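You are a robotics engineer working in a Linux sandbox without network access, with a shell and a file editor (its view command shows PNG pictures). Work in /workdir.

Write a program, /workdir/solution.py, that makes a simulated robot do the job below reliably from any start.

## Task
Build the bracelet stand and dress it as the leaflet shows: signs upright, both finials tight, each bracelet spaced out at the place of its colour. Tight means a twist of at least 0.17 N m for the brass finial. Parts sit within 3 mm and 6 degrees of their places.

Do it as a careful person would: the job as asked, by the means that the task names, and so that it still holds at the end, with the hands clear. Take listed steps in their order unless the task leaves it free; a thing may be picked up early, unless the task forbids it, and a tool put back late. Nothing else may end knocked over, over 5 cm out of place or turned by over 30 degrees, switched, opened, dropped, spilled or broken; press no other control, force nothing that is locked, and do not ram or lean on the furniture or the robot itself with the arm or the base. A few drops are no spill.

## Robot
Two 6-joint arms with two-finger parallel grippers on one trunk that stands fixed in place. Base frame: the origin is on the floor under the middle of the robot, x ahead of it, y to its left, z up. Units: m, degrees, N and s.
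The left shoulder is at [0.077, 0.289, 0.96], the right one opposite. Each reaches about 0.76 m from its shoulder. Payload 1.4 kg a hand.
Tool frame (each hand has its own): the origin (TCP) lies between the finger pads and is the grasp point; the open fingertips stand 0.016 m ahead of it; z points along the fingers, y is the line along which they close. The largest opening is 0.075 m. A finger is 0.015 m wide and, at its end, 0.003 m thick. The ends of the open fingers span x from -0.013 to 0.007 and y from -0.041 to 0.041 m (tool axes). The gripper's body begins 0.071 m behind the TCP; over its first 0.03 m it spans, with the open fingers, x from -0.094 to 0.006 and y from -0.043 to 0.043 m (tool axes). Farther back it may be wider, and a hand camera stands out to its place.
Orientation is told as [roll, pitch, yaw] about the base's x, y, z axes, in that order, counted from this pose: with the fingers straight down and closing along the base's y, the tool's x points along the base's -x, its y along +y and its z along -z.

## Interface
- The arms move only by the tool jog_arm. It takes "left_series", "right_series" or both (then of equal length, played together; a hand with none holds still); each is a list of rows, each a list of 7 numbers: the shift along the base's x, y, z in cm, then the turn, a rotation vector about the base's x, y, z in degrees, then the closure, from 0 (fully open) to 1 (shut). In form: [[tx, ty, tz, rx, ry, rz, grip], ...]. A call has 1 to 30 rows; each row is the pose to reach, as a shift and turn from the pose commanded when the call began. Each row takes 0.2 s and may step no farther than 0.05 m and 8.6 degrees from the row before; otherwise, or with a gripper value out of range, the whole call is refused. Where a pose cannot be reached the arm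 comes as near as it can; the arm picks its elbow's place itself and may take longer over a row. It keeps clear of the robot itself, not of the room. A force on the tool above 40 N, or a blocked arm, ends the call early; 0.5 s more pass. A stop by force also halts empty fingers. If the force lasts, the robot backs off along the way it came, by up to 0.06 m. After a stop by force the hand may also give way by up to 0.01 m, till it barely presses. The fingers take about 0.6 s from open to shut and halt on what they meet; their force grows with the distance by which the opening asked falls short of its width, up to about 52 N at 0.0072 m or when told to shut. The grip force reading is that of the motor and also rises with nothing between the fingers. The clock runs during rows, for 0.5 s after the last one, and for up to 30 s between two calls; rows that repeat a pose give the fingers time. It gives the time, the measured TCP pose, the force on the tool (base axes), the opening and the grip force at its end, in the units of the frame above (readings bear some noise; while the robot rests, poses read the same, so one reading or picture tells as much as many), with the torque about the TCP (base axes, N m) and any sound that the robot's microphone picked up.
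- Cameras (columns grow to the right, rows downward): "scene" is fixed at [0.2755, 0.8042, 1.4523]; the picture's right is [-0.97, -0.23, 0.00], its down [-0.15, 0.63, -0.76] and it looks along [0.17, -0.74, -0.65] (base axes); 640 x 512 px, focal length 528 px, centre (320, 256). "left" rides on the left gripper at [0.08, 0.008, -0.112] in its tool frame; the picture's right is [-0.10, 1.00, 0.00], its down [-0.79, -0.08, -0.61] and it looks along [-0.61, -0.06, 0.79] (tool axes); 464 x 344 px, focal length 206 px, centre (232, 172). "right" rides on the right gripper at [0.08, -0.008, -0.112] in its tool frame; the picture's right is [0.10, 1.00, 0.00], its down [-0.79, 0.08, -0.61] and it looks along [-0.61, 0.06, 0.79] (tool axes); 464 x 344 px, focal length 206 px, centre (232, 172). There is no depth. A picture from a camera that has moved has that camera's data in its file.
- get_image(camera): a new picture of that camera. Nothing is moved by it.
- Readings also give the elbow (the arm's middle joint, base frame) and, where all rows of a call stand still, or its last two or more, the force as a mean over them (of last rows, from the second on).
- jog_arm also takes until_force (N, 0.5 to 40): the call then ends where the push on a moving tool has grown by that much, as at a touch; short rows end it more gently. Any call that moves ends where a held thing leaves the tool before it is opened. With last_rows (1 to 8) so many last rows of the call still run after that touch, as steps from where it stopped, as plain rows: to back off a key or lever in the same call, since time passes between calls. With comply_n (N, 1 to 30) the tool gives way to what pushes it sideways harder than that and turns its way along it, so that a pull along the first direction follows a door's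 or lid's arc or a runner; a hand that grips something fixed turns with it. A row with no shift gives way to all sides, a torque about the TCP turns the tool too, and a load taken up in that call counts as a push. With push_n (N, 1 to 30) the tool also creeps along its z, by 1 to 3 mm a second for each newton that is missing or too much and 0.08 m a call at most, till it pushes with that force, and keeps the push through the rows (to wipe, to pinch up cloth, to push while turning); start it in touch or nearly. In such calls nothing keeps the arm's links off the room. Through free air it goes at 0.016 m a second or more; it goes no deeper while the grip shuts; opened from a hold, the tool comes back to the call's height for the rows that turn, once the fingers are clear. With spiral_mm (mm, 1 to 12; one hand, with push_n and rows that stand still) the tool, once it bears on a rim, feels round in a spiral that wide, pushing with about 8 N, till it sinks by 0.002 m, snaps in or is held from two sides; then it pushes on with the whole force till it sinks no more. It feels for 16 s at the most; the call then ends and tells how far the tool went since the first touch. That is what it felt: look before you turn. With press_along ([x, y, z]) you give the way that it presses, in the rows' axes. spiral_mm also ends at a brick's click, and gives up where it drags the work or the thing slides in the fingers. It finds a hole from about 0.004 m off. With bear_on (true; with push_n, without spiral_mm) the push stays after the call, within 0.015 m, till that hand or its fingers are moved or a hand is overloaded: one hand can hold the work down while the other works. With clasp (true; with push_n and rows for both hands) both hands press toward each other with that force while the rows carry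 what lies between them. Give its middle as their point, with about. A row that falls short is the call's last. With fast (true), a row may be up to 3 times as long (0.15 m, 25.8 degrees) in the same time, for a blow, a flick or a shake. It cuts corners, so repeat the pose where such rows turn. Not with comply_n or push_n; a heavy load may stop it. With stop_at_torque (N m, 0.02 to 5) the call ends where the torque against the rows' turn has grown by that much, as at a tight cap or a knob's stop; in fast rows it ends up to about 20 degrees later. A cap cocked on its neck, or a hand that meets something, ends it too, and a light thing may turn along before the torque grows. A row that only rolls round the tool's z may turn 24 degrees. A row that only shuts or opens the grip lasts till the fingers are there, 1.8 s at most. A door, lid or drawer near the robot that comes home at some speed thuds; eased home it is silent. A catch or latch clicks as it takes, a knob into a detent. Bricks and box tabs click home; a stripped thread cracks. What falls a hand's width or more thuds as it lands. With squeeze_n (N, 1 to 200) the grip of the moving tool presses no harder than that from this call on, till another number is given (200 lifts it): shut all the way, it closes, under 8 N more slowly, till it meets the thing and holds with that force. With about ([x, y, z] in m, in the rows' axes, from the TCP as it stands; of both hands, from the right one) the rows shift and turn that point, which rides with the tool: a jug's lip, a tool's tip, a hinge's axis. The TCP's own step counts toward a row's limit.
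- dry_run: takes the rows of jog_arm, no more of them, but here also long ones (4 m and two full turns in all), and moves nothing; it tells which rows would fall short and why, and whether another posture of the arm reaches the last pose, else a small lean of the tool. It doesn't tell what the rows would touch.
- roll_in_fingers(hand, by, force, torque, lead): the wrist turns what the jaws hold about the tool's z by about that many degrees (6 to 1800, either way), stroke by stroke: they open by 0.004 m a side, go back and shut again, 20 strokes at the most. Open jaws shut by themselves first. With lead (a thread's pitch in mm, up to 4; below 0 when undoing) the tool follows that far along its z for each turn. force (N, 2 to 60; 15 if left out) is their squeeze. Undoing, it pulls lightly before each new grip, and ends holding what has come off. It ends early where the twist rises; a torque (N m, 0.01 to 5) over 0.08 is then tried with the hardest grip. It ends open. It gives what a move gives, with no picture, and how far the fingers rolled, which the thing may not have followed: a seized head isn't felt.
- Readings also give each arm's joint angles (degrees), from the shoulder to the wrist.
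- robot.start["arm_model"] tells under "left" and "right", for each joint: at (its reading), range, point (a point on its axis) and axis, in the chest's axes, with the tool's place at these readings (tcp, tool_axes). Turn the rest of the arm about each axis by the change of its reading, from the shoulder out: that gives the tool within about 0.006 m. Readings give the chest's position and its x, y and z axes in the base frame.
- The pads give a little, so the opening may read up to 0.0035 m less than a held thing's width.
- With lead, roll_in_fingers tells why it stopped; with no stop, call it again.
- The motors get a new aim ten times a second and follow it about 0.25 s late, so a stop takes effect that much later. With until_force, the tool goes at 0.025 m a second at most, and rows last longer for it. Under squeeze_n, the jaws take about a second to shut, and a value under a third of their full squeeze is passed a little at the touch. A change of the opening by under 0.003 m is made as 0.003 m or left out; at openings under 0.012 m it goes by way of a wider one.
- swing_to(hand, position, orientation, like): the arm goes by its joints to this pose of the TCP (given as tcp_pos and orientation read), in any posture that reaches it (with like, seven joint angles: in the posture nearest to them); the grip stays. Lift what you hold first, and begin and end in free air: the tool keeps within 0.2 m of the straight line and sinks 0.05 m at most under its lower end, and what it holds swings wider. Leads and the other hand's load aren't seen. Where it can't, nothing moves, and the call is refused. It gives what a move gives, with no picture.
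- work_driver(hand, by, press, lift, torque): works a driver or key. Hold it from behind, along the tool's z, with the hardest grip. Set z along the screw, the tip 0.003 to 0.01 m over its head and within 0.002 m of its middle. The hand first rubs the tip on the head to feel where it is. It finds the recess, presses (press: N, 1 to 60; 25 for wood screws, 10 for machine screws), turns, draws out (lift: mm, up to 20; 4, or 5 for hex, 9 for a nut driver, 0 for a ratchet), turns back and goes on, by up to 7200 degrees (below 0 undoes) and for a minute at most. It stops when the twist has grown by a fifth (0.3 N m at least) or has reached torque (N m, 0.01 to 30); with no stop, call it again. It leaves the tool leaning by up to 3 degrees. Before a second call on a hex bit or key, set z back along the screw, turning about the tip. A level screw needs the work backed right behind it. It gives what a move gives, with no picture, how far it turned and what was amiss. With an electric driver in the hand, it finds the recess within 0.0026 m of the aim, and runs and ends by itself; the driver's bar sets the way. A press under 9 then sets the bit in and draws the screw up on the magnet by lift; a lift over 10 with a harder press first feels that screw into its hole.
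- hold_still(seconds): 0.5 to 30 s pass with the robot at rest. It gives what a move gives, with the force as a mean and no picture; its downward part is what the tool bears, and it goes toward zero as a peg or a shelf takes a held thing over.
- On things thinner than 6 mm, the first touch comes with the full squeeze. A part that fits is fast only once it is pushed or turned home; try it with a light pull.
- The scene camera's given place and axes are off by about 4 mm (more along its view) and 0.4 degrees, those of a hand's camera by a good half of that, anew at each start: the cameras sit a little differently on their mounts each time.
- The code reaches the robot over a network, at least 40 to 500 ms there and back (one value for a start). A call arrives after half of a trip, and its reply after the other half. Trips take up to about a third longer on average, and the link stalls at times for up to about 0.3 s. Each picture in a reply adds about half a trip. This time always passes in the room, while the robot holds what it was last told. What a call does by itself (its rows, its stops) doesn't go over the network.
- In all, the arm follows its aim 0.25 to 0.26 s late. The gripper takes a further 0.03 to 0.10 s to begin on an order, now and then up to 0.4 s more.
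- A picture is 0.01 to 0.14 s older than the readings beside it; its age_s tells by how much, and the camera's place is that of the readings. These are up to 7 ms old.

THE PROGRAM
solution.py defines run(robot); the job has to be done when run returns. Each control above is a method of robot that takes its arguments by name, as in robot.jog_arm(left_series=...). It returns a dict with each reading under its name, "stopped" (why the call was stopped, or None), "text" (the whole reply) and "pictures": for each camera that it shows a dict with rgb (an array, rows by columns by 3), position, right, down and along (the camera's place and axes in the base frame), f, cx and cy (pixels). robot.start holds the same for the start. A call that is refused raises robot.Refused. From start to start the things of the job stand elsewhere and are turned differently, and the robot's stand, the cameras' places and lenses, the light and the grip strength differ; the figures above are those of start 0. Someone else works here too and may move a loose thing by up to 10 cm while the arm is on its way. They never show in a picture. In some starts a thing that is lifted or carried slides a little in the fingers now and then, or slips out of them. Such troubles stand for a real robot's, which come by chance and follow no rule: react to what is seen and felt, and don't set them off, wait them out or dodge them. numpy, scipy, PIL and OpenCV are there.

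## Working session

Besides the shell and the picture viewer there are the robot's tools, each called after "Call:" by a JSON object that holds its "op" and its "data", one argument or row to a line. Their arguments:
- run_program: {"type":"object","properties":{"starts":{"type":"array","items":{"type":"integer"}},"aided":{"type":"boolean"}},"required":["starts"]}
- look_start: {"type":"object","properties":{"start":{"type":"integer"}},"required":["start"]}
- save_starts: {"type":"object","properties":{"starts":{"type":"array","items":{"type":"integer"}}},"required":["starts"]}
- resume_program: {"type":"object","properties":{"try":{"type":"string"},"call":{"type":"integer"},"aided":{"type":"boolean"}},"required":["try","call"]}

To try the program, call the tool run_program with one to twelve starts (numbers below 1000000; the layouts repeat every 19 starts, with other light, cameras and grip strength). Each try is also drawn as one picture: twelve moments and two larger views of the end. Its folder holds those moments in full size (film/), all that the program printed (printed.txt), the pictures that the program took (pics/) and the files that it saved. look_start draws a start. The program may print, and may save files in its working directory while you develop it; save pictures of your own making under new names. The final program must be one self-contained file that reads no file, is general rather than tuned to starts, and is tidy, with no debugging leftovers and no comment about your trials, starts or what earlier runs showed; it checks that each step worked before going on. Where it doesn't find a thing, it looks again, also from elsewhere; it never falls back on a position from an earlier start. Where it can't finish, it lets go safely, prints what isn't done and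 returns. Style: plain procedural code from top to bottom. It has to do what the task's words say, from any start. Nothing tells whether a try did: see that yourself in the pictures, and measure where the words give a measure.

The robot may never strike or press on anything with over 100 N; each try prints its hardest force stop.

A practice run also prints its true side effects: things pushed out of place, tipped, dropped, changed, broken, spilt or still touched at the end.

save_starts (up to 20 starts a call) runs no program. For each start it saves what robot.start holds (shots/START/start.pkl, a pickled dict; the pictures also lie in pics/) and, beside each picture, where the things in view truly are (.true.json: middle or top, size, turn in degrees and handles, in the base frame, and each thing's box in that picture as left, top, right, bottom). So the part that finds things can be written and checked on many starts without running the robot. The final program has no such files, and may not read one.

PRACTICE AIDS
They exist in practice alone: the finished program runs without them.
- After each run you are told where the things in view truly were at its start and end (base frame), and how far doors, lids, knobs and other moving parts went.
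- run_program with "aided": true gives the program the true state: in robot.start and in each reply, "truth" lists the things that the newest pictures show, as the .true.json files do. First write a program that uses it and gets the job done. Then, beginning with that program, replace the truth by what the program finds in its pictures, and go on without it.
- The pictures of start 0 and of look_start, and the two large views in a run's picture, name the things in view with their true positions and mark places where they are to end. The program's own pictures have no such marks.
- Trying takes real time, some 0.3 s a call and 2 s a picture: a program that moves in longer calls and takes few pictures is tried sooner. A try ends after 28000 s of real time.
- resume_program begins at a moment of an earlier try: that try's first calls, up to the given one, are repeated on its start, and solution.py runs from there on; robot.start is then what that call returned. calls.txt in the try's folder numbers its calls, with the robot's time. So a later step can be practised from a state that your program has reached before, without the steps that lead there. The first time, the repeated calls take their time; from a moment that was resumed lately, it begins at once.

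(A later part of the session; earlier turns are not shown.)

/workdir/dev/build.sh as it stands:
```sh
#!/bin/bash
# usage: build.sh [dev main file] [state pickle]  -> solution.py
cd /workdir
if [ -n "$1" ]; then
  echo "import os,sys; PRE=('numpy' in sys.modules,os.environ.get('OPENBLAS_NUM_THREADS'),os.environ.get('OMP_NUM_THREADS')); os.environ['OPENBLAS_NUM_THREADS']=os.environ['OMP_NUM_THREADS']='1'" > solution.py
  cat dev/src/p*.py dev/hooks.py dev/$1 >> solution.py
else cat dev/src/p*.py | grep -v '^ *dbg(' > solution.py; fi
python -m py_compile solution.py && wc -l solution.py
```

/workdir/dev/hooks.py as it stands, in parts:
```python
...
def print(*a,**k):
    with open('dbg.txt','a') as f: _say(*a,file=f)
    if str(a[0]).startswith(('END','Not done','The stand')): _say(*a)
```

```bash
sed -n 1860,2300p /tmp/final1.py
```

```text
def push(robot, name, hand, tools, step):
    """Push a thing along the tool's way. Tells whether it was there to be pushed; either way it has to be looked for."""
    thing = THINGS[name]
    approach(robot, hand, 0.0, tools[0])
    seen, merit = track(thing["kind"], thing["pose"], [glance(robot, hand, name)], [2.5, 2.5, 0.7, 0.3, 0.3, 3])
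    thing["state"] = "guessed"
    if merit > 0.18:
        for T, lower in zip(tools[[1, 2, 4, 5]], (0, 0.004, 0.005, 0)):
            glide(robot, hand, moved(T, (seen - thing["pose"])[:3, 3] * [1, 1, 0] - lower * UP), 0.006)
        relocate(name, moved(thing["pose"], step), "guessed")
    return merit > 0.18


def is_clear_way(name, step):
    """Whether a thing can slide by a step without running into another or off the table."""
    points = put(line(THINGS[name]["pose"], step, 8), SHAPES[THINGS[name]["kind"]]["edges"][:300, :3])
    room = room_round(points, 0.0, [name, "table", *riders(name)])
    return room.min() >= min(room[0] - 0.003, 0.006) and on_table(points[-1], 0.015).all()


def plan_rake(name, keep_clear):
    """The hand, the tool's way and the step by which a thing is pushed to where it can be picked up."""
    thing, plans = THINGS[name], []
    outline = put(thing["pose"], SHAPES[thing["kind"]]["edges"][:60, :3])
    for step in [length * way for length in (0.05, 0.08, 0.13) for way in turns(2, 15)[:, :3, 0]]:
        floor = hook_for(name, unit(step))[2]
        if is_clear_way(name, step) and floor < outline[:, 2].max() - 0.003:
            aside = sweep_room(keep_clear, outline + step).min() > 0.01
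            picks = stations_later(name, moved(thing["pose"], step), grasps_of(name), keep_clear) if aside else {}
            if picks or thing["rest"] == "leaning" or floor > TABLE_Z:
                later = min([pick[0] for pick in picks.values()], default=5) + RANDOM.random()
                plans += [(cost + later, hand, tools, step) for cost, hand, tools in plan_push(name, step)]
    if not plans:
        give_up_place(name)
        raise RuntimeError("the " + name + " is out of reach")
    return min(plans, key=lambda plan: plan[0])[1:]


def rake(robot, name, keep_clear):
    """Push a thing that no grasp can take to a better place."""
    if push(robot, name, *plan_rake(name, keep_clear)):
        THINGS[name]["rest"] = None


def park(robot, name, wanted, keep_clear):
    """Put a thing elsewhere on the table, so that one of the wanted grasps can take it."""
    holder = holding()
    picks = {(holder, 0): (0, None, None, ARMS[holder]["grasp"])} if holder else picks_of(name, grasps_of(name))
    if not picks:
        return rake(robot, name, keep_clear)
    (hand, g), (_, P, back, _), rest = plan_parking(name, picks, wanted, keep_clear)
    if holder or take(robot, name, (hand, g), picks[hand, g]):
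        travel(robot, hand, joints_for(hand, moved(P, LIFT) @ inv(ARMS[hand]["hold"])))
        see_hold(hand, snap(robot, hand))
        carry(robot, hand, moved(P, -0.003 * UP), 0.006)
        THINGS[name]["rest"] = rest
        let_go(robot, hand, moved(P, (held_pose(hand) - P)[:3, 3] * [1, 1, 0]), back, 0.02, "loose" if rest else "guessed")


# ---------------------------------------------------------------- finding lost things

# The merit of a find at which the search for a thing ends.
SURELY = 0.48


def hanging_poses():
    """The free poses in which a bracelet could hang on the bars that are fitted."""
    bars = np.reshape([THINGS[name]["pose"] for name in built() if THINGS[name]["kind"] == "bar"], (-1, 1, 4, 4))
    poses = moved(bars @ pose(p=np.outer(np.r_[-0.12:-0.028:0.0015, 0.029:0.121:0.0015], AXES[0])), -SAG).reshape(-1, 4, 4)
    return poses[is_vacant("bracelet", poses)] if len(poses) else poses


def caught(name, views):
    """The likeliest pose of a thing that has dropped straight into a slot or onto a post, or that hangs somewhere on a bar."""
    kind, start = THINGS[name]["kind"], THINGS[name]["pose"]
    poses = line(start, min(TABLE_Z - put(start, SHAPES[kind]["edges"][:, :3])[:, 2].min(), 0) * UP, 60)
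    if kind == "bracelet" and len(hanging := hanging_poses()):
        kind, poses = "hung bracelet", hanging
    T = poses[np.argmax(np.array([1, 2]) @ likeness(kind, poses, best_views(views, start, 8)))]
    T, merit = settle_on(kind, T, best_views(views, T), [3] * 6)
    return merit, "caught", T


def could_lie(name, rest, T):
    """Whether a thing could be at a pose: over the table, where nothing else is and, if it leans, touching something."""
    kind = THINGS[name]["kind"]
    borne = rest != "leaning" or thing_room(kind, T, [name]) < 0.006
    sunk = put(T, SHAPES[kind]["edges"][:, :3])[:, 2].min() < TABLE_Z - 0.005
    return on_table(middle_of(kind, T), -0.01) and borne and not sunk and is_vacant(kind, T, STOCK["tray"][1] + built() * (rest == "caught"))


def close_views(robot, name, T, count):
    kind = THINGS[name]["kind"]
    return circle(robot, nearer_hand(middle_of(kind, T)), middle_of(kind, T), 0.19 + 0.5 * SHAPES[kind]["radius"], count)


def inspect(robot, name, rest, T, views):
    """Look at a possible find from near by. Gives its merit, the way it lies and its pose."""
    kind = THINGS[name]["kind"]
    centre = middle_of(kind, T)
    views += close_views(robot, name, T, 3)
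    near = best_views(views, pose(p=centre))
    fits = search(kind, near, RESTS[kind], centre, 0.02)
    if kind != "base":
        starts = [T] + [fit[2] for fit in sorted(fits, key=lambda fit: -fit[0])[:2]]
        fits += [(merit, "leaning", T) for T, merit in [fit_freely(kind, T, near) for T in starts]]
    if rest == "caught":
        fits.append(caught(name, near))
    fits = [fit for fit in fits if could_lie(name, *fit[1:])]
    merit, rest, T = max(fits, key=lambda fit: fit[0] + 0.06 * (fit[1] in RESTS[kind]), default=(0, rest, T))
    if kind == "bracelet":
        hues = hues_of(T, near)
        merit -= max(hues.values()) - hues[name.split()[0]]
    if kind in SLOT_Y and rest in ("lying", "leaning"):
        T = print_up(T, near)
    return merit - 0.06 * misses_at(name, T), rest, T


def overlook(robot):
    """Views of the whole table from high up."""
    views = []
    for hand in SIDE:
        make_way(robot, hand)
        for place in SURVEY:
            if load_room(hand, posture(hand, *place)) > 0.02:
                travel(robot, hand, posture(hand, *place))
                views.append(glance(robot, hand))
    return views


def find_again(robot, name):
    """Look for a lost thing: where it last lay, then round that place, then all over the table."""
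    thing, kind = THINGS[name], THINGS[name]["kind"]
    centre, finds = np.r_[middle_of(kind, thing["pose"])[:2], TABLE_Z + 0.02], []
    if views := close_views(robot, name, thing["pose"], 3 * bool(thing["rest"])):
        T, merit = track(kind, thing["pose"], views, [3, 3, 0.7, 0.3, 0.3, 4], trust=0.02)
        if merit > 0.4 + 0.25 * (kind == "base") - 0.15 * (gap(T, thing["pose"])[0] < 0.003) + 0.08 * max(misses_at(name, T) - 1, 0):
            return relocate(name, T, "loose")
    views += circle(robot, nearer_hand(centre), centre, 0.32, 3)
    for stage in ("near", "everywhere", "odd spots"):
        if stage == "near":
            found = search(kind, views, RESTS[kind], centre, 0.13) + ([caught(name, views)] if views and kind != "base" else [])
        elif stage == "everywhere":
            views += overlook(robot)
            found = find(kind, views, RESTS[kind]) + search(kind, views, RESTS[kind], THINGS["base"]["pose"][:3, 3], 0.14)
        else:
            found = [(0.3, "leaning", moved(spin(), spot)) for spot in odd_spots(views)[:4]]
        fresh = lambda T: all(np.linalg.norm(middle_of(kind, T) - middle_of(kind, find[2])) > 0.025 for find in finds)
        budget = len(finds) + 3
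        for merit, rest, T in sorted(found, key=lambda entry: -entry[0]):
            if merit > 0.2 and fresh(T) and on_table(middle_of(kind, T), -0.01) and len(finds) < budget and max([find[0] for find in finds], default=0) < SURELY:
                finds.append(inspect(robot, name, rest, T, views))
        if max([find[0] for find in finds], default=0) >= SURELY:
            break
    merit, rest, T = max(finds, key=lambda find: find[0], default=(0, None, None))
    if merit < 0.25:
        raise LookupError("the " + name + " is nowhere to be seen")
    thing["rest"] = rest
    relocate(name, T, "loose")


def is_all_known():
    return all(thing["state"] != "guessed" for thing in THINGS.values())


def has_lost(hand):
    return ARMS[hand]["width"] < 0.0012


def recover(robot, searching=True):
    """Note a thing that has left the fingers, let go of what is gripped but not carried, and look for all that is lost."""
    for hand, arm in ARMS.items():
        if arm["held"] == "base":
            let_go(robot, hand, on_plan(plan_of(held_pose(hand))), LIFT, 0.014, "guessed")
        elif arm["held"] and has_lost(hand):
            THINGS[arm["held"]].update(pose=held_pose(hand), rest=None, state="guessed")
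            arm["held"] = None
        elif not arm["held"] and arm["grip"] == 1 and arm["width"] > 0.005:
            grip(robot, hand, arm["width"] + 0.016)
    for name in [name for name, thing in THINGS.items() if thing["state"] == "guessed" and searching]:
        find_again(robot, name)


# ---------------------------------------------------------------- sliding the base to face the robot

BASE_HALF = np.array([0.104, 0.102])
# The base is held by the wall between a socket and its rear or front face.
BASE_GRASPS = [grasp for x, width in ((90.25, 27.5), (-72.25, 63.5)) for yaw in (90, -90)
               for grasp in pinches(shift(x=x / 1000) @ spin(z=yaw), 0, -7, (-30, -15, 0, 15, 30), width)]
BASE_DRAG, BASE_GYRATION = 5.5, 0.15
# The stretches of x in which the base is stood: near for building on it, far for signs that are held with much tilt.
NEAR, FAR = (0.36, 0.41), (0.465, 0.5)


def on_plan(rows):
    """Poses of the base for rows of x, y and yaw."""
    rows = np.asarray(rows, float)
    return pose(rot(rows[..., 2:] * UP), rows * [1, 1, 0] + (TABLE_Z + 0.028) * UP)


def plan_of(T):
    return np.r_[T[:2, 3], yaw_of(T)]


def slide_rows(corners, step):
    """Rows of x, y and yaw that pass through these corners, about a step apart."""
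    legs = [np.linspace(a, b, int(np.linalg.norm((b - a) * [1, 1, 0.002]) / step) + 2)[1:] for a, b in zip(corners, corners[1:])]
    return np.vstack([corners[0], *legs])


def sweep_room(rows, points):
    """The least distance of each point from the base on its way."""
    over = np.abs(put(inv(on_plan(rows)), points)[..., :2]) - BASE_HALF
    return (np.linalg.norm(np.maximum(over, 0), axis=-1) + np.minimum(over.max(-1), 0)).min(0)


def places_in(stretch):
    """Plan rows at which the base stands in a stretch, facing the robot and well on the table."""
    return [np.array([max(x, TABLE[0, 0] + 0.112), y, 0]) for x in np.linspace(*stretch, 6) for y in np.linspace(-0.06, 0.06, 13)]


def stands_in(stretch):
    misses = np.abs(np.array(places_in(stretch)) - plan_of(THINGS["base"]["pose"]))
    return (misses < [0.02, 0.015, 5]).all(1).any()


def plan_slide(stretch):
    """A way for the base into a stretch: a shift, a turn and a shift. Gives its rows and the parts that lie in that way."""
    start = plan_of(THINGS["base"]["pose"])
    names = [name for name in THINGS if name not in built() + ["trunk"]]
    outlines = [put(THINGS[name]["pose"], SHAPES[THINGS[name]["kind"]]["edges"][:, :3]) for name in names]
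    outlines = [points[np.argsort(points[:, 2] > TABLE_Z + 0.05, kind="stable")[:80]] for points in outlines]
    firsts, points = np.cumsum([0] + [len(points) for points in outlines[:-1]]), np.vstack(outlines)
    kinds = np.array([THINGS[name]["kind"] for name in names])
    movable = np.isin(kinds, ["bar", "collar", "finial", "bracelet"])
    asked = np.minimum(np.minimum.reduceat(sweep_room([start], points), firsts) - 0.002, 0.012)
    lack = lambda rows: np.maximum(asked - np.minimum.reduceat(sweep_room(rows, points), firsts), 0)
    price = lambda rows: np.where(movable, lack(rows) > 0.004, lack(rows) * np.where(kinds == "tray", 150, 400)).sum() + 0.01 * len(rows)
    goal = min(places_in(stretch), key=lambda goal: price([goal]) + 40 * max(goal[0] - stretch[0] - 0.01, 0) + 300 * goal[1] ** 2 + np.hypot(*(goal - start)[:2]))
    pivots = [start[:2]] + [goal[:2] + [x, y] for x in np.arange(0, 0.15, 0.015) for y in np.arange(-0.06, 0.08, 0.015)]
    ways = [[start, np.r_[pivot, start[2]], np.r_[pivot, 0], goal] for pivot in pivots]
    ways = ways if abs(start[2]) > 15 else [[start, goal], [start, np.r_[start[0], goal[1:]], goal]]
    rows = slide_rows(min(ways, key=lambda corners: price(slide_rows(corners, 0.025))), 0.005)
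    trays = [name for name, hit in zip(names, (kinds == "tray") & (lack(rows) > 0.009)) if hit and not THINGS[name]["tried"]]
    return rows, [name for name, hit in zip(names, movable & (lack(rows) > 0.004)) if hit] + trays


def best_stroke(rows):
    """The (hand, grasp) that takes the base farthest along these rows, and for how many rows."""
    strokes = []
    for hand in SIDE:
        for g, (G, width, price) in enumerate(BASE_GRASPS):
            tools = on_plan(rows) @ G
            q, above = joints_for(hand, tools), joints_for(hand, moved(tools, LIFT))
            costs = np.maximum(strain(q), strain(above))
            count = np.argmin(np.r_[costs < 1.5, False])
            count = np.argmin(np.r_[arm_room(hand, q[:count], width + 0.016, built()) > 0.008, False])
            if count > 1 and arm_room(hand, q[0], width + 0.016, ["base"]) > 0.003:
                strokes.append((count - 15 * (costs[:count].mean() + price) - 3 * THINGS["base"]["tried"].count((hand, g)), (hand, g), count))
    if not strokes:
        raise RuntimeError("no hold on the base")
    return max(strokes)[1:]


def drag_wrenches(rows):
    """The force and torque that keep the base sliding along these rows."""
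    twists = unit(np.gradient(rows, axis=0) * [1, 1, np.radians(BASE_GYRATION)]) * BASE_DRAG
    return twists @ np.array([[1, 0, 0, 0, 0, 0], [0, 1, 0, 0, 0, 0], [0, 0, 0, 0, 0, BASE_GYRATION]])


def see_base(robot, hand):
    """Fit the base anew from where the hand is; if it isn't there, it counts as lost."""
    T, merit = track("base", THINGS["base"]["pose"], [glance(robot, hand, "base")], [4, 4, 1, 0.3, 0.3, 2])
    if merit < 0.5:
        THINGS["base"]["state"] = "guessed"
        raise RuntimeError("it isn't where it was")
    relocate("base", on_plan(plan_of(T)), "loose")
    return T


def stroke_base(robot, rows):
    """Take the base by a wall and slide it along as many of these rows as one hand can."""
    (hand, g), count = best_stroke(rows)
    (G, width, _), arm, base = BASE_GRASPS[g], ARMS[hand], THINGS["base"]
    base["tried"].append((hand, g))
    approach(robot, hand, width + 0.016, moved(base["pose"] @ G, LIFT))
    B = see_base(robot, hand)
    glide(robot, hand, moved(B @ G, 0.012 * UP))
    glide(robot, hand, moved(B @ G, -0.002 * UP), 0.006)
    grip(robot, hand, 0.0)
    if abs(arm["width"] - width) > 0.004:
        base["state"] = "guessed"
        grip(robot, hand, width + 0.016)
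        glide(robot, hand, moved(B @ G, LIFT))
        raise RuntimeError("its wall isn't between the fingers")
    arm["held"], arm["hold"], base["state"] = "base", inv(tool_of(hand)) @ B, "held"
    path = rows[:count] + (plan_of(B) - rows[0]) * [1, 1, 0] * np.linspace(1, 0, count)[:, None]
    level = B @ inv(on_plan(plan_of(B)))
    for part in np.array_split(np.arange(count), count // 12 + 1):
        press(robot, hand, level @ on_plan(path[part]), drag_wrenches(path)[part] + 2 * DOWNWARD)
    let_go(robot, hand, on_plan(plan_of(held_pose(hand))), LIFT, 0.014, "loose")
    see_base(robot, hand)


def any_fitting(name):
    """All the grasps by which a thing is fitted, as stations."""
    return {key: (0, None, None, grasp) for key, grasp in grasps_of(name, True).items()}


def shove_tray(robot, name, rows):
    """Push a tray just out of the base's way, once and by less than a thing may be out of place, and see where it then is."""
    tray = THINGS[name]
    outline = put(tray["pose"], SHAPES["tray"]["edges"][:, :3])
    steps = [length * way for length in (0.015, 0.025, 0.035) for way in (tray["pose"] @ turns(2, 90))[:, :3, 0]]
    gain = lambda step: min(sweep_room(rows, outline + step).min(), 0.007) - sweep_room(rows, outline).min()
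    plans = [(-gain(step), *plan[1:], step) for step in steps if gain(step) > 0.003 and is_clear_way(name, step)
             for plan in sorted(plan_push(name, step), key=lambda plan: plan[0])]
    tray["tried"].append(None)
    try:
        if plans:
            push(robot, name, *min(plans, key=lambda plan: plan[0])[1:])
            if views := close_views(robot, name, tray["pose"], 2):
                relocate(name, track("tray", tray["pose"], views, [5, 5, 0.3, 0.1, 0.1, 4], trust=0.02)[0], "loose")
    finally:
        tray["state"] = "loose"


def put_aside(robot, name, rows):
    if THINGS[name]["kind"] == "tray":
        shove_tray(robot, name, rows)
    else:
        park(robot, name, any_fitting(name), rows)


def is_too_near(name, rows):
    """Whether a part stands where bracelets pass onto the lower bar, or no hand could get at it beside the built stand."""
    P = THINGS[name]["pose"]
    points = put(inv(on_plan(rows[0])) @ P, SHAPES[THINGS[name]["kind"]]["edges"][:, :3])
    blocks = (np.abs(points - [-0.03, 0, 0.072]) < [0.042, 0.175, 0.046]).all(1).any()
    return blocks or sweep_room(rows, P[None, :3, 3]) < 0.15 and not stations_later(name, P, grasps_of(name), rows)


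def clear_round(robot):
    """Move away the parts that would be too near once the bars are on."""
    rows = [plan_of(THINGS["base"]["pose"])]
    for name in [name for name, thing in THINGS.items() if thing["kind"] in ("bracelet", "finial", "bar") and name not in built()]:
        for _ in range(4):
            try:
                recover(robot)
                if not holding() and not is_too_near(name, rows):
                    break
                put_aside(robot, ARMS[holding()]["held"] if holding() else name, rows)
            except mishaps(robot) as trouble:
                print(f"{name}: {trouble}")


def place_base(robot, stretch):
    """Slide the base into a stretch and turn its front to the robot, after clearing its way."""
    for _ in range(20):
        try:
            recover(robot)
            if stands_in(stretch) and not holding():
                return
            rows, in_the_way = plan_slide(stretch)
            for name in [ARMS[holding()]["held"]] if holding() else in_the_way:
                if is_all_known():
                    put_aside(robot, name, rows[::-4][::-1])
            if is_all_known() and not holding():
                stroke_base(robot, rows)
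        except mishaps(robot) as trouble:
            print(f"base: {trouble}")
    raise LookupError("the base didn't slide into place")


# ---------------------------------------------------------------- fitting parts together

# How a kind goes in: the corner that leads (mm), and along x and y: the tilt toward it, how far aside of its mate it comes down (mm)
# and the force (N) with which it then slides up to it. The last two are negative where the held part has the hole.
ENTRIES = {"sign": ((2, 27, -27), (14, 8), (1.2, 2.5, 0), (1.1, 1.4, 0)), "post": ((10, 10, 0), (8, 8), (3.5, 3.5, 0), (1, 1, 0)),
           "collar": ((11, 11, -4.5), (9, 9), (-2, -2, 0), (-1.2, -1.2, 0)), "bar": ((7.5, 7.5, -23), (8, 8), (-2.5, -2.5, 0), (-1.4, -1.4, 0)),
           "finial": ((2, 2, -11), (11, 11), (-1.8, -1.8, 0), (-1, -1, 0))}
WAYS = np.array([[1, 1, 0], [1, -1, 0], [-1, 1, 0], [-1, -1, 0]])
# A post leans in its socket by this share of its height before it resists.
POST_PLAY = 0.045
# The entry in stages: rows; shares of the way aside and of the mate's play; height (mm); shares of both tilts; shares of both
# sideways forces; and the downward force (N).
ENTRY_STAGES = [(0, 1, 0, 4, 1, 1, 0, 0, 0), (4, 1, 0, -3, 1, 1, 0, 0, 0), (2, 1, 0, -3, 1, 1, 0, 0, 2.5),
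                (4, -0.3, -1, -3, 1, 1, 1.2, 1.2, 2.5), (2, -0.3, -1, -4, 1, 1, 1.2, 1.2, 2.5),
                (5, -0.3, -1, -4, 0, 1, 1, 1.8, 2), (1, -0.3, -1, -4, 0, 1, 1, 1.8, 2),
                (6, -0.3, -1, -5, 0, 0, 0.7, 1.3, 2.5), (3, 0, -0.3, -6, 0, 0, 0.2, 0.3, 3.5)]


def stages(*keys):
    """Values, one a row, that go evenly from each key (rows, values...) to the next."""
    keys = np.array(keys, float)
    return np.stack([np.interp(np.arange(1, keys[:, 0].sum() + 1), np.cumsum(keys[:, 0]), column) for column in keys[:, 1:].T], -1)


def entry_poses(entry, mouth, way):
    """Poses of a part about the mouth of its place, row by row, the forces on its leading corner, and that corner."""
    corner, (along, across), aside, force, play = entry
    rows, corner = stages(*ENTRY_STAGES), (way + UP) * corner / 1000
    places = rows[:, 2:3] * UP + (rows[:, 1:2] * play - rows[:, :1] * aside) * way
    tilts = pose(rot(rows[:, [4, 3, 3]] * [-way[1] * across, way[0] * along, 0]))
    forces = (rows[:, [5, 6, 6]] * force * way) @ mouth[:3, :3].T - rows[:, 7:] * UP
    return mouth @ pose(p=corner + places / 1000) @ tilts @ pose(p=-corner), forces, corner


def best_ways(hand, entry, mouth, post):
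    """The corners toward which the held part can be tilted, first the one with the most room."""
    costs = []
    for way in WAYS:
        poses = entry_poses(entry, mouth, way)[0][::3]
        q = joints_for(hand, poses @ inv(ARMS[hand]["hold"]))
        room = min(arm_room(hand, q, ARMS[hand]["width"], [post]).min(), thing_room(THINGS[ARMS[hand]["held"]]["kind"], poses, [post or "base"]).min())
        costs.append(strain(q).max() + 100 * max(0.015 - room, 0) if room > 0 else np.inf)
    return [WAYS[k] for k in np.argsort(costs) if np.isfinite(costs[k])]


def catch(robot, hand, entry, mouth, way):
    """Dip one corner into its mate, slide up to it and straighten, first one way and then the other.
    Gives how deep (m) the part then is."""
    poses, forces, corner = entry_poses(entry, mouth, way)
    carry(robot, hand, poses[0], 0.008)
    for part in np.split(np.arange(len(poses)), [6, 12, 18]):
        press(robot, hand, poses[part], np.c_[forces, 0 * forces][part], corner)
        reached = put(inv(mouth) @ held_pose(hand), [corner])[0] - corner
        if (reached * way * np.sign(entry[3])).max() > 0.007 + entry[4] / 1000:
            return 0.0
    return -reached[2]


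def entry_for(step):
    """A kind's entry, widened by how far (mm) its post leans at that height."""
    corner, tilts, aside, force = ENTRIES[step["family"]]
    play = POST_PLAY * (SHAFT[step["post"]] + TENON * (step["family"] != "collar")) if step["post"] else 0
    return corner, tilts, np.array(aside) - play / 2 * (step["family"] != "finial"), force, play


def anchor(robot, hand, mate, picture=None):
```

```bash
sed -n 2300,2730p /tmp/final1.py
```

```text
def anchor(robot, hand, mate, picture=None):
    """The pose that takes a part of the stand from where it is noted to where this hand's camera sees it.
    The base stands in for a part that is hidden; if neither is there, the base counts as lost."""
    picture, thing, base = picture or snap(robot, hand), THINGS[mate], THINGS["base"]["pose"]
    if ARMS[hand]["held"]:
        see_hold(hand, picture)
    view = view_with_load(hand, picture, mate, "base")
    seen, share, count, _ = refine("base", base, [view], [3, 3, 2, 0.5, 0.5, 1], 5)
    offset, merit = seen @ inv(base) if share > 0.6 else np.eye(4), 0.0
    if mate != "base":
        seen, merit = track(thing["kind"], offset @ thing["pose"], [view], [2, 2, 1, 1, 1, 1.5])
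        offset = seen @ inv(thing["pose"]) if merit > 0.4 else offset
    if count > 25 and share < 0.3 and merit < 0.25:
        THINGS["base"]["state"] = "guessed"
        raise RuntimeError("the base isn't where it was")
    return offset


def enter_mouth(robot, hand, goal, step):
    """Lead the held part into or over its mate, by another corner at each try. Gives how deep (m) it then is."""
    entry, mouth = entry_for(step), goal @ shift(z=step["depth"])
    if not (ways := best_ways(hand, entry, mouth, step["post"])):
        raise RuntimeError("no room to tilt it")
    if step["post"]:
        carry(robot, hand, mouth @ shift(z=0.004), 0.008)
    return catch(robot, hand, entry, mouth, ways[step["attempt"] % len(ways)])


def insert(robot, hand, P, step, mate):
    """Set a sign or post into the base, or a collar or bar over its post. Tells whether it went home.
    One that has slid in the fingers unseen seems to stay high, so later tries allow for that."""
    goal = anchor(robot, hand, mate) @ P
    return enter_mouth(robot, hand, goal, step) > 0.006 and sink(robot, hand, goal, 5) < (0.016 if step["attempt"] > 1 else 0.003)


def withdraw(robot, hand, step):
    """Take the held part straight off its place, if it is there."""
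    base, now = THINGS["base"]["pose"], held_pose(hand)
    place, out = (base @ step["place"])[:3, 3], base[:3, :3] @ step["out"]
    left = (place + out - now[:3, 3]) @ unit(out)
    if 0.002 < left < np.linalg.norm(out) + 0.03 and np.linalg.norm(np.cross(place - now[:3, 3], unit(out))) < 0.03:
        relax(robot, hand)
        if step["family"] == "bracelet":
            carry(robot, hand, now := moved(now, SAG + (place[2] - now[2, 3]) * UP), 0.006)
        carry(robot, hand, moved(now, left * unit(out)), 0.006)


def hang(robot, hand, P, step, mate):
    """Lower a bracelet onto its bar, and again with a corrected aim till it is at its place."""
    along, bias = THINGS["base"]["pose"][:3, :3] @ unit(step["out"]), 0.0
    for left in range(6)[::-1]:
        goal = anchor(robot, hand, mate) @ P
        carry(robot, hand, moved(goal, -bias * along - 0.001 * UP), 0.004)
        miss = (held_pose(hand) - goal)[:3, 3] @ along
        if abs(miss) < 0.0008 or not left:
            break
        bias += 0.7 * miss
        carry(robot, hand, moved(goal, 0.012 * along + SAG), 0.005)


def thread(robot, hand, P, step, mate):
    """Pass a bracelet over the end of its bar and along to its place. Tells whether it went on."""
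    out, goal = THINGS["base"]["pose"][:3, :3] @ step["out"], moved(anchor(robot, hand, mate) @ P, SAG)
    carry(robot, hand, moved(goal, out - 0.008 * unit(out)), 0.008)
    carry(robot, hand, moved(goal, 0.012 * unit(out)), 0.008)
    if (held_pose(hand) - goal)[:3, 3] @ unit(out) > 0.018:
        return False
    hang(robot, hand, P, step, mate)
    return True


# ---------------------------------------------------------------- screwing a finial on

TURNING_GRASP = pinches(spin(), 0, -8, (35,), 24)[0]
THREAD_LENGTH, THREAD_PITCH = 0.0053, 0.0008
# The twist asked for, and the most that the joints' friction adds to its reading (N m).
TIGHT, TWIST_FRICTION = 0.17, 0.1


def is_fast(robot, hand, mate):
    """Try with a light pull whether the held finial is on its thread: then it hardly rises, or its bar rises with it."""
    relax(robot, hand)
    start, bar = held_pose(hand), anchor(robot, hand, mate) @ THINGS[mate]["pose"]
    carry(robot, hand, moved(start, 0.011 * UP), 0.004)
    views, lift = [glance(robot, hand, mate)], held_pose(hand) @ inv(start)
    stayed, rose = [closeness("bar", refine("bar", T, views, [1, 1, 0.5, 1, 1, 1], 3)[0], views) for T in (bar, lift @ bar)]
    if fast := (held_pose(hand) - start)[2, 3] < 0.004 or rose > max(stayed + 0.08, 0.4):
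        sink(robot, hand, start, 4)
    return fast


def set_on_stud(robot, hand, P, step, mate):
    """Set a finial on its stud. Tells whether the thread took it; one that drops right down belongs on the other post."""
    goal, finial = anchor(robot, hand, mate) @ P, THINGS[ARMS[hand]["held"]]
    height = sink(robot, hand, goal, 3) if enter_mouth(robot, hand, goal, step) > 0.002 else step["depth"]
    if abs(height - THREAD_LENGTH) < 0.002 or is_fast(robot, hand, mate):
        return True
    if height < THREAD_LENGTH:
        finial["misfit"] = step["post"]
    return False


def about_stud(goal, height, yaws):
    """Poses of a finial that stands so high above its place, at these turns."""
    return moved(goal @ pose(rot(np.asarray(yaws, float)[:, None] * UP)), height * UP)


def stroke_of(hand, goal, name, mate):
    """The longest run of turns, clockwise from above, through which the hand can follow a finial."""
    yaws = np.arange(180, -181, -5)
    q = joints_for(hand, about_stud(goal, 0.0, yaws) @ TURNING_GRASP[0])
    fine = np.maximum(strain(q), strain(joints_for(hand, about_stud(goal, 0.045, yaws) @ TURNING_GRASP[0]))) < 1.1
    fine[fine] = arm_room(hand, q[fine], 0.04, [name], [mate]) > 0.006
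    run = max(np.split(np.arange(len(yaws)), np.nonzero(~fine)[0]), key=len)
    return yaws[run[fine[run]]]


def turn_on_stud(robot, hand, goal, turns, yaw, force=0.0):
    """Turn the hand about the stud to that yaw, bearing down with that force on a finial that has had so many turns."""
    now, height = yaw_of(inv(goal) @ held_pose(hand)), max(THREAD_LENGTH - THREAD_PITCH * turns, 0) + 0.0005
    yaws = np.linspace(now, yaw, int(abs(yaw - now) / 6.5) + 3)[1:]
    press(robot, hand, about_stud(goal, height, yaws), np.tile(force * DOWNWARD, (len(yaws), 1)), (0, 0, -0.011))


def tighten(robot, step, mate):
    """Screw a finial down, stroke by stroke, till it has twice resisted with more than the twist that is asked for."""
    finial, P = THINGS[step["by"]], THINGS["base"]["pose"] @ step["place"]
    hand, yaws = max([(hand, stroke_of(hand, P, step["by"], mate)) for hand in SIDE], key=lambda stroke: len(stroke[1]))
    if len(yaws) < 8:
        raise RuntimeError("no room to turn it")
    arm, stops = ARMS[hand], np.linspace(yaws[0], yaws[-1], len(yaws) // 12 + 2)
    approach(robot, hand, 0.04, about_stud(P, 0.045, stops)[0] @ TURNING_GRASP[0])
    goal, arm["hold"] = anchor(robot, hand, mate) @ P, inv(TURNING_GRASP[0])
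    carry(robot, hand, about_stud(goal, THREAD_LENGTH, stops)[0], 0.006)
    while step["resisted"] < 2:
        turn_on_stud(robot, hand, goal, step["turns"], stops[0])
        grip(robot, hand, 0.0, 45)
        if abs(arm["width"] - 0.024) > 0.004:
            finial["state"] = "guessed"
            grip(robot, hand, 0.04)
            glide(robot, hand, moved(tool_of(hand), LIFT))
            raise RuntimeError("it isn't between the fingers")
        if step["turns"] > 13:
            step["turns"] = 6.0
            if not is_fast(robot, hand, mate):
                finial.update(state="held", misfit=step["post"])
                arm["held"], arm["grasp"] = step["by"], TURNING_GRASP
                glide(robot, hand, moved(tool_of(hand), LIFT / 2))
            raise RuntimeError("it doesn't get tight")
        for start, stop in zip(stops, stops[1:]) if step["turns"] > 4.5 else [stops[[0, -1]]]:
            if step["resisted"] < 2:
                step["turns"] += (start - stop) / 360
                turn_on_stud(robot, hand, goal, step["turns"], stop, 1)
                step["resisted"] += step["turns"] > 5.5 and arm["twist"] > TIGHT + TWIST_FRICTION
        relax(robot, hand)
        grip(robot, hand, 0.04)
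    glide(robot, hand, moved(tool_of(hand), LIFT))


# ---------------------------------------------------------------- the job

# How often a held part is tried at its place, and how often a step is taken up.
ATTEMPTS, TRIES = 6, 18


def built():
    return ["base"] + [name for name, thing in THINGS.items() if thing["state"] == "placed"]


def spare_for(step):
    return 0.007 if step["family"] == "sign" else 0.016


def mate_of(step):
    P = THINGS["base"]["pose"] @ step["place"]
    return min((name for name in built() if THINGS[name]["kind"] == step["mate"]), key=lambda name: gap(THINGS[name]["pose"], P)[0])


def stations_on_stand(name, step, grasps):
    base, close = THINGS["base"]["pose"], [] if step["family"] == "bracelet" else built()
    return stations(name, base @ step["place"], grasps, base[:3, :3] @ step["out"], spare_for(step), close, 0.012)


def suits(name, step):
    thing = THINGS[name]
    return step["part"] in (name, thing["kind"]) and thing["state"] != "placed" and thing.get("misfit", "") != step["post"]


def best_pick(step):
    """The part that is fetched for a step, the (hand, grasp) that serves both to pick it up and to fit it, if there is one,
    and its stations where it lies and on the stand."""
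    options = []
    for name in [name for name in THINGS if suits(name, step)]:
        wanted = stations_on_stand(name, step, grasps_of(name, True))
        picks = picks_of(name, usable(wanted))
        key, cost = cheapest(picks, wanted)
        options.append((min(cost, 100) + 100 * (not wanted), name, key, picks, wanted))
    return min(options, key=lambda option: option[0])[1:]


def stretch_for(step, todo):
    """Where the base has to stand for a step."""
    base = THINGS["base"]
    if step["family"] != "sign" or stands_in(FAR):
        return FAR if step["family"] == "sign" else NEAR
    now = base["pose"]
    relocate("base", now if stands_in(NEAR) else on_plan(places_in(NEAR)[6]), "loose")
    fine = all(best_pick(other)[1] for other in todo if other["family"] == "sign")
    relocate("base", now, "loose")
    return NEAR if fine else FAR


def fetch(robot, step):
    """Pick up a part for this step with a grasp that also serves at its place, or make such a grasp possible."""
    name, key, picks, wanted = best_pick(step)
    if not wanted:
        raise RuntimeError("no hand can put it in its place")
    if key:
        take(robot, name, key, picks[key])
    else:
        park(robot, name, wanted, [plan_of(THINGS["base"]["pose"])])


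def try_fit(robot, hand, P, step):
    """One try at bringing the held part to its place and fitting it. Tells whether it worked."""
    fit = {"bracelet": thread, "finial": set_on_stud}.get(step["family"], insert)
    hover = moved(P, THINGS["base"]["pose"][:3, :3] @ step["out"] + SAG * (fit is thread))
    try:
        travel(robot, hand, joints_for(hand, hover @ inv(ARMS[hand]["hold"])))
        return fit(robot, hand, P, step, mate_of(step))
    except mishaps(robot) as trouble:
        if has_lost(hand) or not is_all_known():
            raise
        print(f"{step['part']}: {trouble}")
        return fit is set_on_stud and gap(held_pose(hand), P)[0] < 0.02 and is_fast(robot, hand, mate_of(step))


def deliver(robot, hand, step):
    """Take the held part to its place and fit it, or put it down if it is held amiss."""
    arm, name, base = ARMS[hand], ARMS[hand]["held"], THINGS["base"]["pose"]
    for step["attempt"] in range(ATTEMPTS + 1):
        withdraw(robot, hand, step)
        if step["attempt"] == ATTEMPTS or not suits(name, step) or not (found := stations_on_stand(name, step, {(hand, 0): arm["grasp"]})):
            break
        _, P, back, _ = found[hand, 0]
        if try_fit(robot, hand, P, step):
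            step.update(by=name, turns=0.0, resisted=0)
            return let_go(robot, hand, P, back, spare_for(step), "placed")
    if suits(name, step) or not step["attempt"]:
        park(robot, name, stations_on_stand(name, step, grasps_of(name, True)) or any_fitting(name), [plan_of(base)])


def rehang(robot, step):
    """Take a bracelet that hangs beside its place, and hang it anew. The hand on its side has the better view of it."""
    name, place = step["by"], THINGS["base"]["pose"] @ step["place"]
    close = [other for other in built() if THINGS[other]["kind"] != "finial" and abs(miss_of(step, THINGS[other]["pose"])[1]) < 0.02]
    if not (found := stations(name, THINGS[name]["pose"], grasps_of(name, True), SAG, 0.01, close)):
        raise RuntimeError("no hand can shift it")
    key = min(found, key=lambda key: found[key][0] + (key[0] != nearer_hand(step["place"][:3, 3])))
    if take(robot, name, key, found[key], SAG):
        P = min(place @ HANDLING["bracelet"][2], key=lambda P: gap(P, held_pose(key[0]))[1])
        hang(robot, key[0], P, step, mate_of(step))
        let_go(robot, key[0], P, found[key][2], 0.01, "placed")


def miss_of(step, T):
    """How far (m) a part at this pose is from its place, in that place's axes; a bracelet's x runs along its bar."""
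    return (inv(THINGS["base"]["pose"] @ step["place"]) @ T)[:3, 3]


def skew_of(step, T):
    """The angle between a bracelet's axis and that of its bar."""
    return np.degrees(np.arccos(min(abs((THINGS["base"]["pose"] @ step["place"])[:3, 0] @ T[:3, 0]), 1)))


def is_seated(step, T):
    """Whether a part at this pose is in its place; for a bracelet, anywhere on its half of the bar will do."""
    slack = {"bracelet": [0.085, 0.01, 0.007], "finial": [0.009, 0.009, 0.008], "bar": [0.009, 0.009, 0.003]}
    return (np.abs(miss_of(step, T)) < slack.get(step["family"], [0.004, 0.004, 0.003])).all()


def review(steps):
    """Open the steps whose part is no longer placed, and count a part as placed that has dropped into its place."""
    for step in steps:
        if step["by"] and THINGS[step["by"]]["state"] != "placed":
            step["by"] = None
        if not step["by"] and not any(suits(name, step) for name in THINGS):
            for thing in THINGS.values():
                thing.pop("misfit", None)
        for name, thing in THINGS.items():
            if not step["by"] and suits(name, step) and thing["state"] == "loose" and is_seated(step, thing["pose"]):
                step["by"], thing["state"] = name, "placed"


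def fit_part(step, offset, view):
    """A placed part's pose in a view that shows the stand off by that much; None if it isn't there.
    A bracelet is also sought all along its half of the bar."""
    thing, place = THINGS[step["by"]], THINGS["base"]["pose"] @ step["place"]
    starts, spread, trust, least = [thing["pose"]], [2] * 6, 0.08, 0.3
    if step["family"] == "bracelet":
        others, spread, trust, least = np.array([T for T in hanging_poses() if is_seated(step, T)]), [5, 1, 0.5, 1, 1, 7], 0.0, 0.32
        starts += [others[np.argmax(np.array([1, 2]) @ likeness("hung bracelet", offset @ others, [view]))]] if len(others) else []
    fits = [track(form_of(thing), offset @ T, [view], spread, offset @ pose(place[:3, :3], middle_of(thing["kind"], T)), trust) for T in starts]
    seen, merit = fits[-1] if fits[-1][1] > fits[0][1] + 0.1 else fits[0]
    return inv(offset) @ seen if merit > least and is_seated(step, inv(offset) @ seen) else None


def see_part(robot, step):
    """The pose of a placed part, seen from where the nearer hand is or else from other sides; None if it isn't there.
    A part that has passed before is measured from two sides."""
    name, views, fits, twice = step["by"], [], [], step["passed"] > 0
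    centre, hand = middle_of(THINGS[name]["kind"], THINGS[name]["pose"]), min(SIDE, key=lambda hand: gap(tool_of(hand), THINGS[name]["pose"])[0])
    axis = (THINGS["base"]["pose"] @ step["place"])[:3, 0] * (step["family"] == "bracelet")
    for again in range(3 + twice):
        across = abs(unit((tool_of(hand) @ camera_on(hand))[:3, 3] - centre) @ axis) < 0.65
        near = across and not again and not twice and np.linalg.norm(tool_of(hand)[:3, 3] - centre) < 0.13
        hand = hand if near else nearer_hand(centre)
        if view := glance(robot, hand) if near else look_at(robot, hand, centre, 0.19, views, [name], axis):
            views.append(view)
            seen = fit_part(step, anchor(robot, hand, mate_of(step), view["picture"]), view_with_load(hand, view["picture"], name))
            fits += [] if seen is None else [seen]
        if len(fits) > twice:
            break
    return blend(fits[0], fits[-1], [0.5])[0] if fits else None


def is_in_place(robot, step):
    """Look whether a part is where it belongs. A bracelet that hangs beside its place or askew is hung anew."""
    name, seen = step["by"], see_part(robot, step)
    if seen is None:
        THINGS[name]["state"] = "guessed"
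        find_again(robot, name)
        review([step])
        return bool(step["by"]) and step["family"] != "bracelet"
    if step["family"] == "bracelet" and (abs(miss_of(step, seen)[0]) > 0.0015 + 0.0003 * step["passed"] or skew_of(step, seen) > 3.5):
        THINGS[name]["pose"] = seen
        rehang(robot, step)
        return False
    return True


def next_step(todo):
    """The first step that is open; of those that the leaflet shows together, one that is begun goes first."""
    held = holding() and ARMS[holding()]["held"]
    begun = lambda step: step["by"] or held and suits(held, step)
    return next((step for step in todo if step["family"] == todo[0]["family"] != "bracelet" and begun(step)), todo[0])


def make_ready(robot, step, todo):
    """Stand the base where a step needs it as long as it can be gripped, and clear the room round it before the first bar."""
    kinds = [THINGS[name]["kind"] for name in built()]
    if not set(kinds) & set(POSTS):
        place_base(robot, stretch_for(step, todo))
    if step["family"] == "bar" and "bar" not in kinds:
        clear_round(robot)


def advance(robot, step, todo):
    """Do the next thing that a step needs; if its part won't go on, its mate is checked again. Tells whether the step is then done."""
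    if not step["by"] and not holding():
        make_ready(robot, step, todo)
    if not step["by"] and not holding() and is_all_known():
        fetch(robot, step)
    if not step["by"] and holding():
        deliver(robot, holding(), step)
        if step["attempt"] == ATTEMPTS and step["post"]:
            todo.insert(0, THINGS[mate_of(step)]["step"])
    if step["by"] and step["family"] == "finial" and step["resisted"] < 2:
        tighten(robot, step, mate_of(step))
    return bool(step["by"]) and is_in_place(robot, step)


def assemble(robot, todo):
    """Work through the steps, with further tries after any mishap; those that are done leave the list."""
    while todo and todo[0]["tries"] < TRIES:
        todo[0]["tries"] += 1
        try:
            recover(robot)
            review(todo)
            if advance(robot, step := next_step(todo), todo):
                step["passed"], THINGS[step["by"]]["step"] = step["passed"] + 1, step
                todo[:] = [other for other in todo if other is not step]
        except mishaps(robot) as trouble:
            print(f"{todo[0]['part']}: {trouble}")


def check_bracelets(robot, steps, todo):
    """Go over the bracelets again till none has to be touched, since hanging one may shift another."""
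    for _ in range(4):
        if todo or all(step["tries"] == 1 < step["passed"] for step in steps):
            return
        for step in sorted(steps, key=lambda step: step["place"][1, 3] > 0):
            step["tries"] = 0
            todo.append(step)
        assemble(robot, todo)


def stand_clear(robot, todo):
    """Put down what is still held, and take both arms away from the stand."""
    for _ in range(4):
        try:
            recover(robot, False)
            if hand := holding():
                for step in todo[:1]:
                    withdraw(robot, hand, step)
                put_aside(robot, ARMS[hand]["held"], [plan_of(THINGS["base"]["pose"])])
            for hand in SIDE:
                make_way(robot, hand)
            return
        except mishaps(robot) as trouble:
            print(trouble)
    if hand := holding():
        grip(robot, hand, FULL_OPEN)


def run(robot):
    steps = leaflet_steps()
    todo = list(steps)
    for arm in ARMS.values():
        arm.update(grip=0.0, held=None)
    note(robot.start)
    try:
        for hand in SIDE:
            swing(robot, hand, posture(hand, *SURVEY[0]))
        get_bearings(robot)
        assemble(robot, todo)
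        check_bracelets(robot, [step for step in steps if step["family"] == "bracelet"], todo)
    except (LookupError, *mishaps(robot)) as trouble:
        print(trouble)
    stand_clear(robot, todo)
    print("Not done: " + ", ".join(step["part"] for step in todo) if todo else "The stand is built and dressed.")
```

```bash
cd /workdir/dev; cat > src/p0_head.py <<'EOF'
"""Build the bracelet stand and dress it as the leaflet shows, guided by the two hand cameras."""

import numpy as np
import cv2
from scipy.optimize import least_squares, linear_sum_assignment
from scipy.sparse.csgraph import dijkstra
from scipy.spatial.transform import Rotation


EOF
./build.sh; cp ../solution.py /tmp/final1.py; ./build.sh full.py
cat > unused.py <<'EOF'
import ast,sys,re,builtins
src=open(sys.argv[1]).read(); tree=ast.parse(src)
loads={}
for n in ast.walk(tree):
    if isinstance(n,ast.Name) and isinstance(n.ctx,ast.Load): loads[n.id]=loads.get(n.id,0)+1
tops=set()
for n in tree.body:
    if isinstance(n,ast.FunctionDef): names=[n.name]
    elif isinstance(n,ast.Assign): names=[m.id for t in n.targets for m in ast.walk(t) if isinstance(m,ast.Name)]
    elif isinstance(n,(ast.Import,ast.ImportFrom)): names=[a.asname or a.name for a in n.names]
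    else: names=[]
    for x in names:
        if x in tops: print('dup',x)
        tops.add(x)
        if x not in loads and x!='run': print('unused top',x)
for f in tree.body:
    if isinstance(f,ast.FunctionDef):
        st={n.id for n in ast.walk(f) if isinstance(n,ast.Name) and isinstance(n.ctx,ast.Store)}
        args={a.arg for n in ast.walk(f) if isinstance(n,ast.arguments) for a in n.args+n.kwonlyargs+([n.vararg] if n.vararg else [])+([n.kwarg] if n.kwarg else [])}
        ld={n.id for n in ast.walk(f) if isinstance(n,ast.Name) and isinstance(n.ctx,ast.Load)}
        for x in (st|args)-ld-{'_'}: print('unused local',f.name,x)
        for x in ld-st-args-tops-set(dir(builtins))-{n.name for n in ast.walk(f) if isinstance(n,ast.FunctionDef)}-{n.name for n in ast.walk(f) if isinstance(n,ast.ExceptHandler)}: print('undefined',f.name,x)
        for x in (st|args)&tops: print('shadow',f.name,x)
print('max line',max(map(len,src.splitlines())), sum(len(l)>140 for l in src.splitlines()))
EOF
python unused.py /tmp/final1.py; cat hooks.py | head -80; cat full.py
```

```text
2734 solution.py
2882 solution.py
unused top wrap
shadow inverse swing
shadow finger_shape line
shadow first_hit enter
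shadow view_of covers
shadow joint_error play
unused local arm_balls tool
shadow look_at line
shadow follow_up lead
shadow find_again find
shadow entry_poses play
shadow entry_poses mouth
shadow best_ways mouth
shadow catch mouth
shadow entry_for play
shadow enter_mouth mouth
shadow stroke_of run
shadow turn_on_stud turns
max line 187 23

# ---- dev hooks
import pickle,time as _time,traceback
np.set_printoptions(precision=2,suppress=True,linewidth=200)
LOG={'shots':[],'calls':[],'marks':[]}; TRUTH={}
def spy(robot):
    class Spy:
        Refused=robot.Refused; start=robot.start
        def get_image(self,camera):
            r=robot.get_image(camera=camera); p=dict(r['pictures'][camera]); p['cam']=camera; del p['rgb']
            if camera in ARMS:
                a=ARMS[camera]; p.update(w=a['width'],way=np.copy(a['way']),held=a.get('held'),hold=a.get('hold'),things={n:dict(t) for n,t in THINGS.items()},arm={k:a[k] for k in('errors','mount','cast') if k in a})
            p['truth']=r.get('truth'); p['call']=len(LOG['calls']); TRUTH['now']=r.get('truth'); [TRUTH.update(base=pose(rot([0,0,t['yaw']+90]),t['centre'][:2]+[.768])) for t in r.get('truth') or [] if 'base' in t['name']]; LOG['shots'].append(p); LOG['calls'].append(('pic',camera)); return r
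        def __getattr__(self,n):
            def f(**k):
                r=getattr(robot,n)(**k); LOG['calls'].append((n,{a:b for a,b in k.items() if 'series' not in a},{a:b for a,b in r.items() if a not in('pictures','truth')},k.get('left_series',k.get('right_series')),{h:np.copy(ARMS[h].get('aim')) for h in SIDE})); TRUTH['reply']=r; return r
            return f
    return Spy()
def dump():
    pickle.dump(LOG,open('log.pkl','wb'))
def begin(robot):
    for arm in ARMS.values(): arm.update(grip=0.0,held=None)
    note(robot.start)
    for hand in SIDE: swing(robot,hand,posture(hand,*SURVEY[0]))
def err(hand,T):
    D=tool_of(hand); return np.r_[(D-T)[:3,3]*1000,turn_of(D@inv(T))]
import copy; cv2.setNumThreads(1)
def state():
    return copy.deepcopy({'things':THINGS,'table':TABLE,'arms':ARMS})
def mark(name):
    LOG['marks'].append((name,len(LOG['calls']),state()))
def restore(st,robot):
    THINGS.clear(); THINGS.update(st['things']); TABLE[:]=st['table']
    for h in SIDE: ARMS[h].clear(); ARMS[h].update(st['arms'][h])
    for t in THINGS.values(): t.setdefault('tried',[]); t.setdefault('missed',[])
    note(robot.start) if 'left_tcp_pos' in robot.start else None

def resume(robot,s=None,file=None):
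    st=pickle.load(open(file,'rb')) if file else pickle.load(open('/workdir/dev/worlds.pkl','rb'))[s][2]
    restore(st,robot)
def wrench(hand):
    r=TRUTH['reply']; return np.r_[r[hand+'_wrist_force'],r[hand+'_torque']]
def off(A,B): return np.r_[(A-B)[:3,3]*1000,turn_of(A@inv(B))]
def fmt(x):
    if isinstance(x,np.ndarray): return '['+' '.join(('%.1f' if np.abs(x).max(initial=0)>1 or x.size>3 else '%.3f')%v for v in x.ravel())+']'
    return '%.4g'%x if isinstance(x,(float,np.floating)) else str(x)
def true_miss(step):
    ts=TRUTH.get('now') or []
    B=TRUTH.get('base')
    if not ts or B is None: return
    key={'bar':'velvet'}.get(step['family'],step['family']); want=step['place'][:3,3]+UP*({'short post':.063,'tall post':.106}.get(step['part'],0))
    c=[(put(inv(B),[t['centre']])[0]-want,t) for t in ts if key in t['name']]
    if c:
        d,t=min(c,key=lambda e:np.linalg.norm(e[0])); print('  TRUE',step['part'],fmt(d*1000),'yaw %.0f tilt %s'%(wrap(t['yaw']-yaw_of(B),90),t['tilt']))
def dbg(*a):
    if a[0]=='TRUE': true_miss(a[1])
    elif a[0]=='FOUND': true_found(a[1])
    elif a[0]=='MARK': LOG['marks'].append((a[1],len(LOG['calls']),state(),copy.deepcopy(a[2:]))); print('@',len(LOG['marks'])-1,a[1],'call',len(LOG['calls']),'shot',len(LOG['shots']),'cpu',round(_time.process_time()),flush=True)
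    else: print(' ',*map(fmt,a))
def tr(robot,h,*keys):
    for t in robot.get_image(camera=h).get('truth') or []:
        if any(k in t['name'] for k in keys) and np.hypot(*(np.array(t['centre'])-THINGS['base']['pose'][:3,3])[:2])<.17: print('   T',t['name'],t['centre'],t['yaw'],t['tilt'])
def flatten():
    for n,t in THINGS.items():
        if t['kind'] in('collar','finial') and t['state']=='loose': t['pose'][2,3]=TABLE_Z+RESTS[t['kind']]['upright'][0][2,3]
def from_mark(robot):
    st=pickle.load(open('/tmp/mark.pkl','rb')); restore(st[2],robot); return st[3] if len(st)>3 else None

def true_found(name):
    t=THINGS[name]; m=middle_of(t['kind'],t['pose']); key={'bar':'velvet'}.get(t['kind'],t['kind'].split()[-1]); B=TRUTH.get('base')
    W=THINGS['base']['pose']@inv(B) if B is not None and name!='base' else np.eye(4)
    c=[(put(W,[x['centre']])[0]-m,x) for x in TRUTH.get('now') or [] if key in x['name']]
    o='  FOUND %s %s %s axes x %s z %s'%(name,t['rest'],fmt(m),fmt(t['pose'][:3,0]),fmt(t['pose'][:3,2]))
    if c: d,x=min(c,key=lambda e:np.linalg.norm(e[0])); o+=' TRUE off %s yaw %s tilt %s'%(fmt(d*1000),x['yaw'],x['tilt'])
    print(o,flush=True)
def skip_look(robot):
    """state after look_round for starts 0-18, recognised by the arms' first readings"""
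    ids=pickle.load(open('/workdir/dev/ids.pkl','rb')); me=np.r_[robot.start['left_tcp_pos'],robot.start['right_tcp_pos']]
    s=min(ids,key=lambda s:np.abs(ids[s]-me).max()); assert np.abs(ids[s]-me).max()<.002
    begin(robot); now={h:{k:ARMS[h][k] for k in('q','way','width','aim','grip','held','twist')} for h in SIDE}
_run=run
def run(robot):
    robot=spy(robot)
    try: _run(robot)
    except Exception: print(traceback.format_exc(limit=-4)); print("END crash")
    print('END calls',len(LOG['calls']),'cpu',round(_time.process_time())); dump()
```

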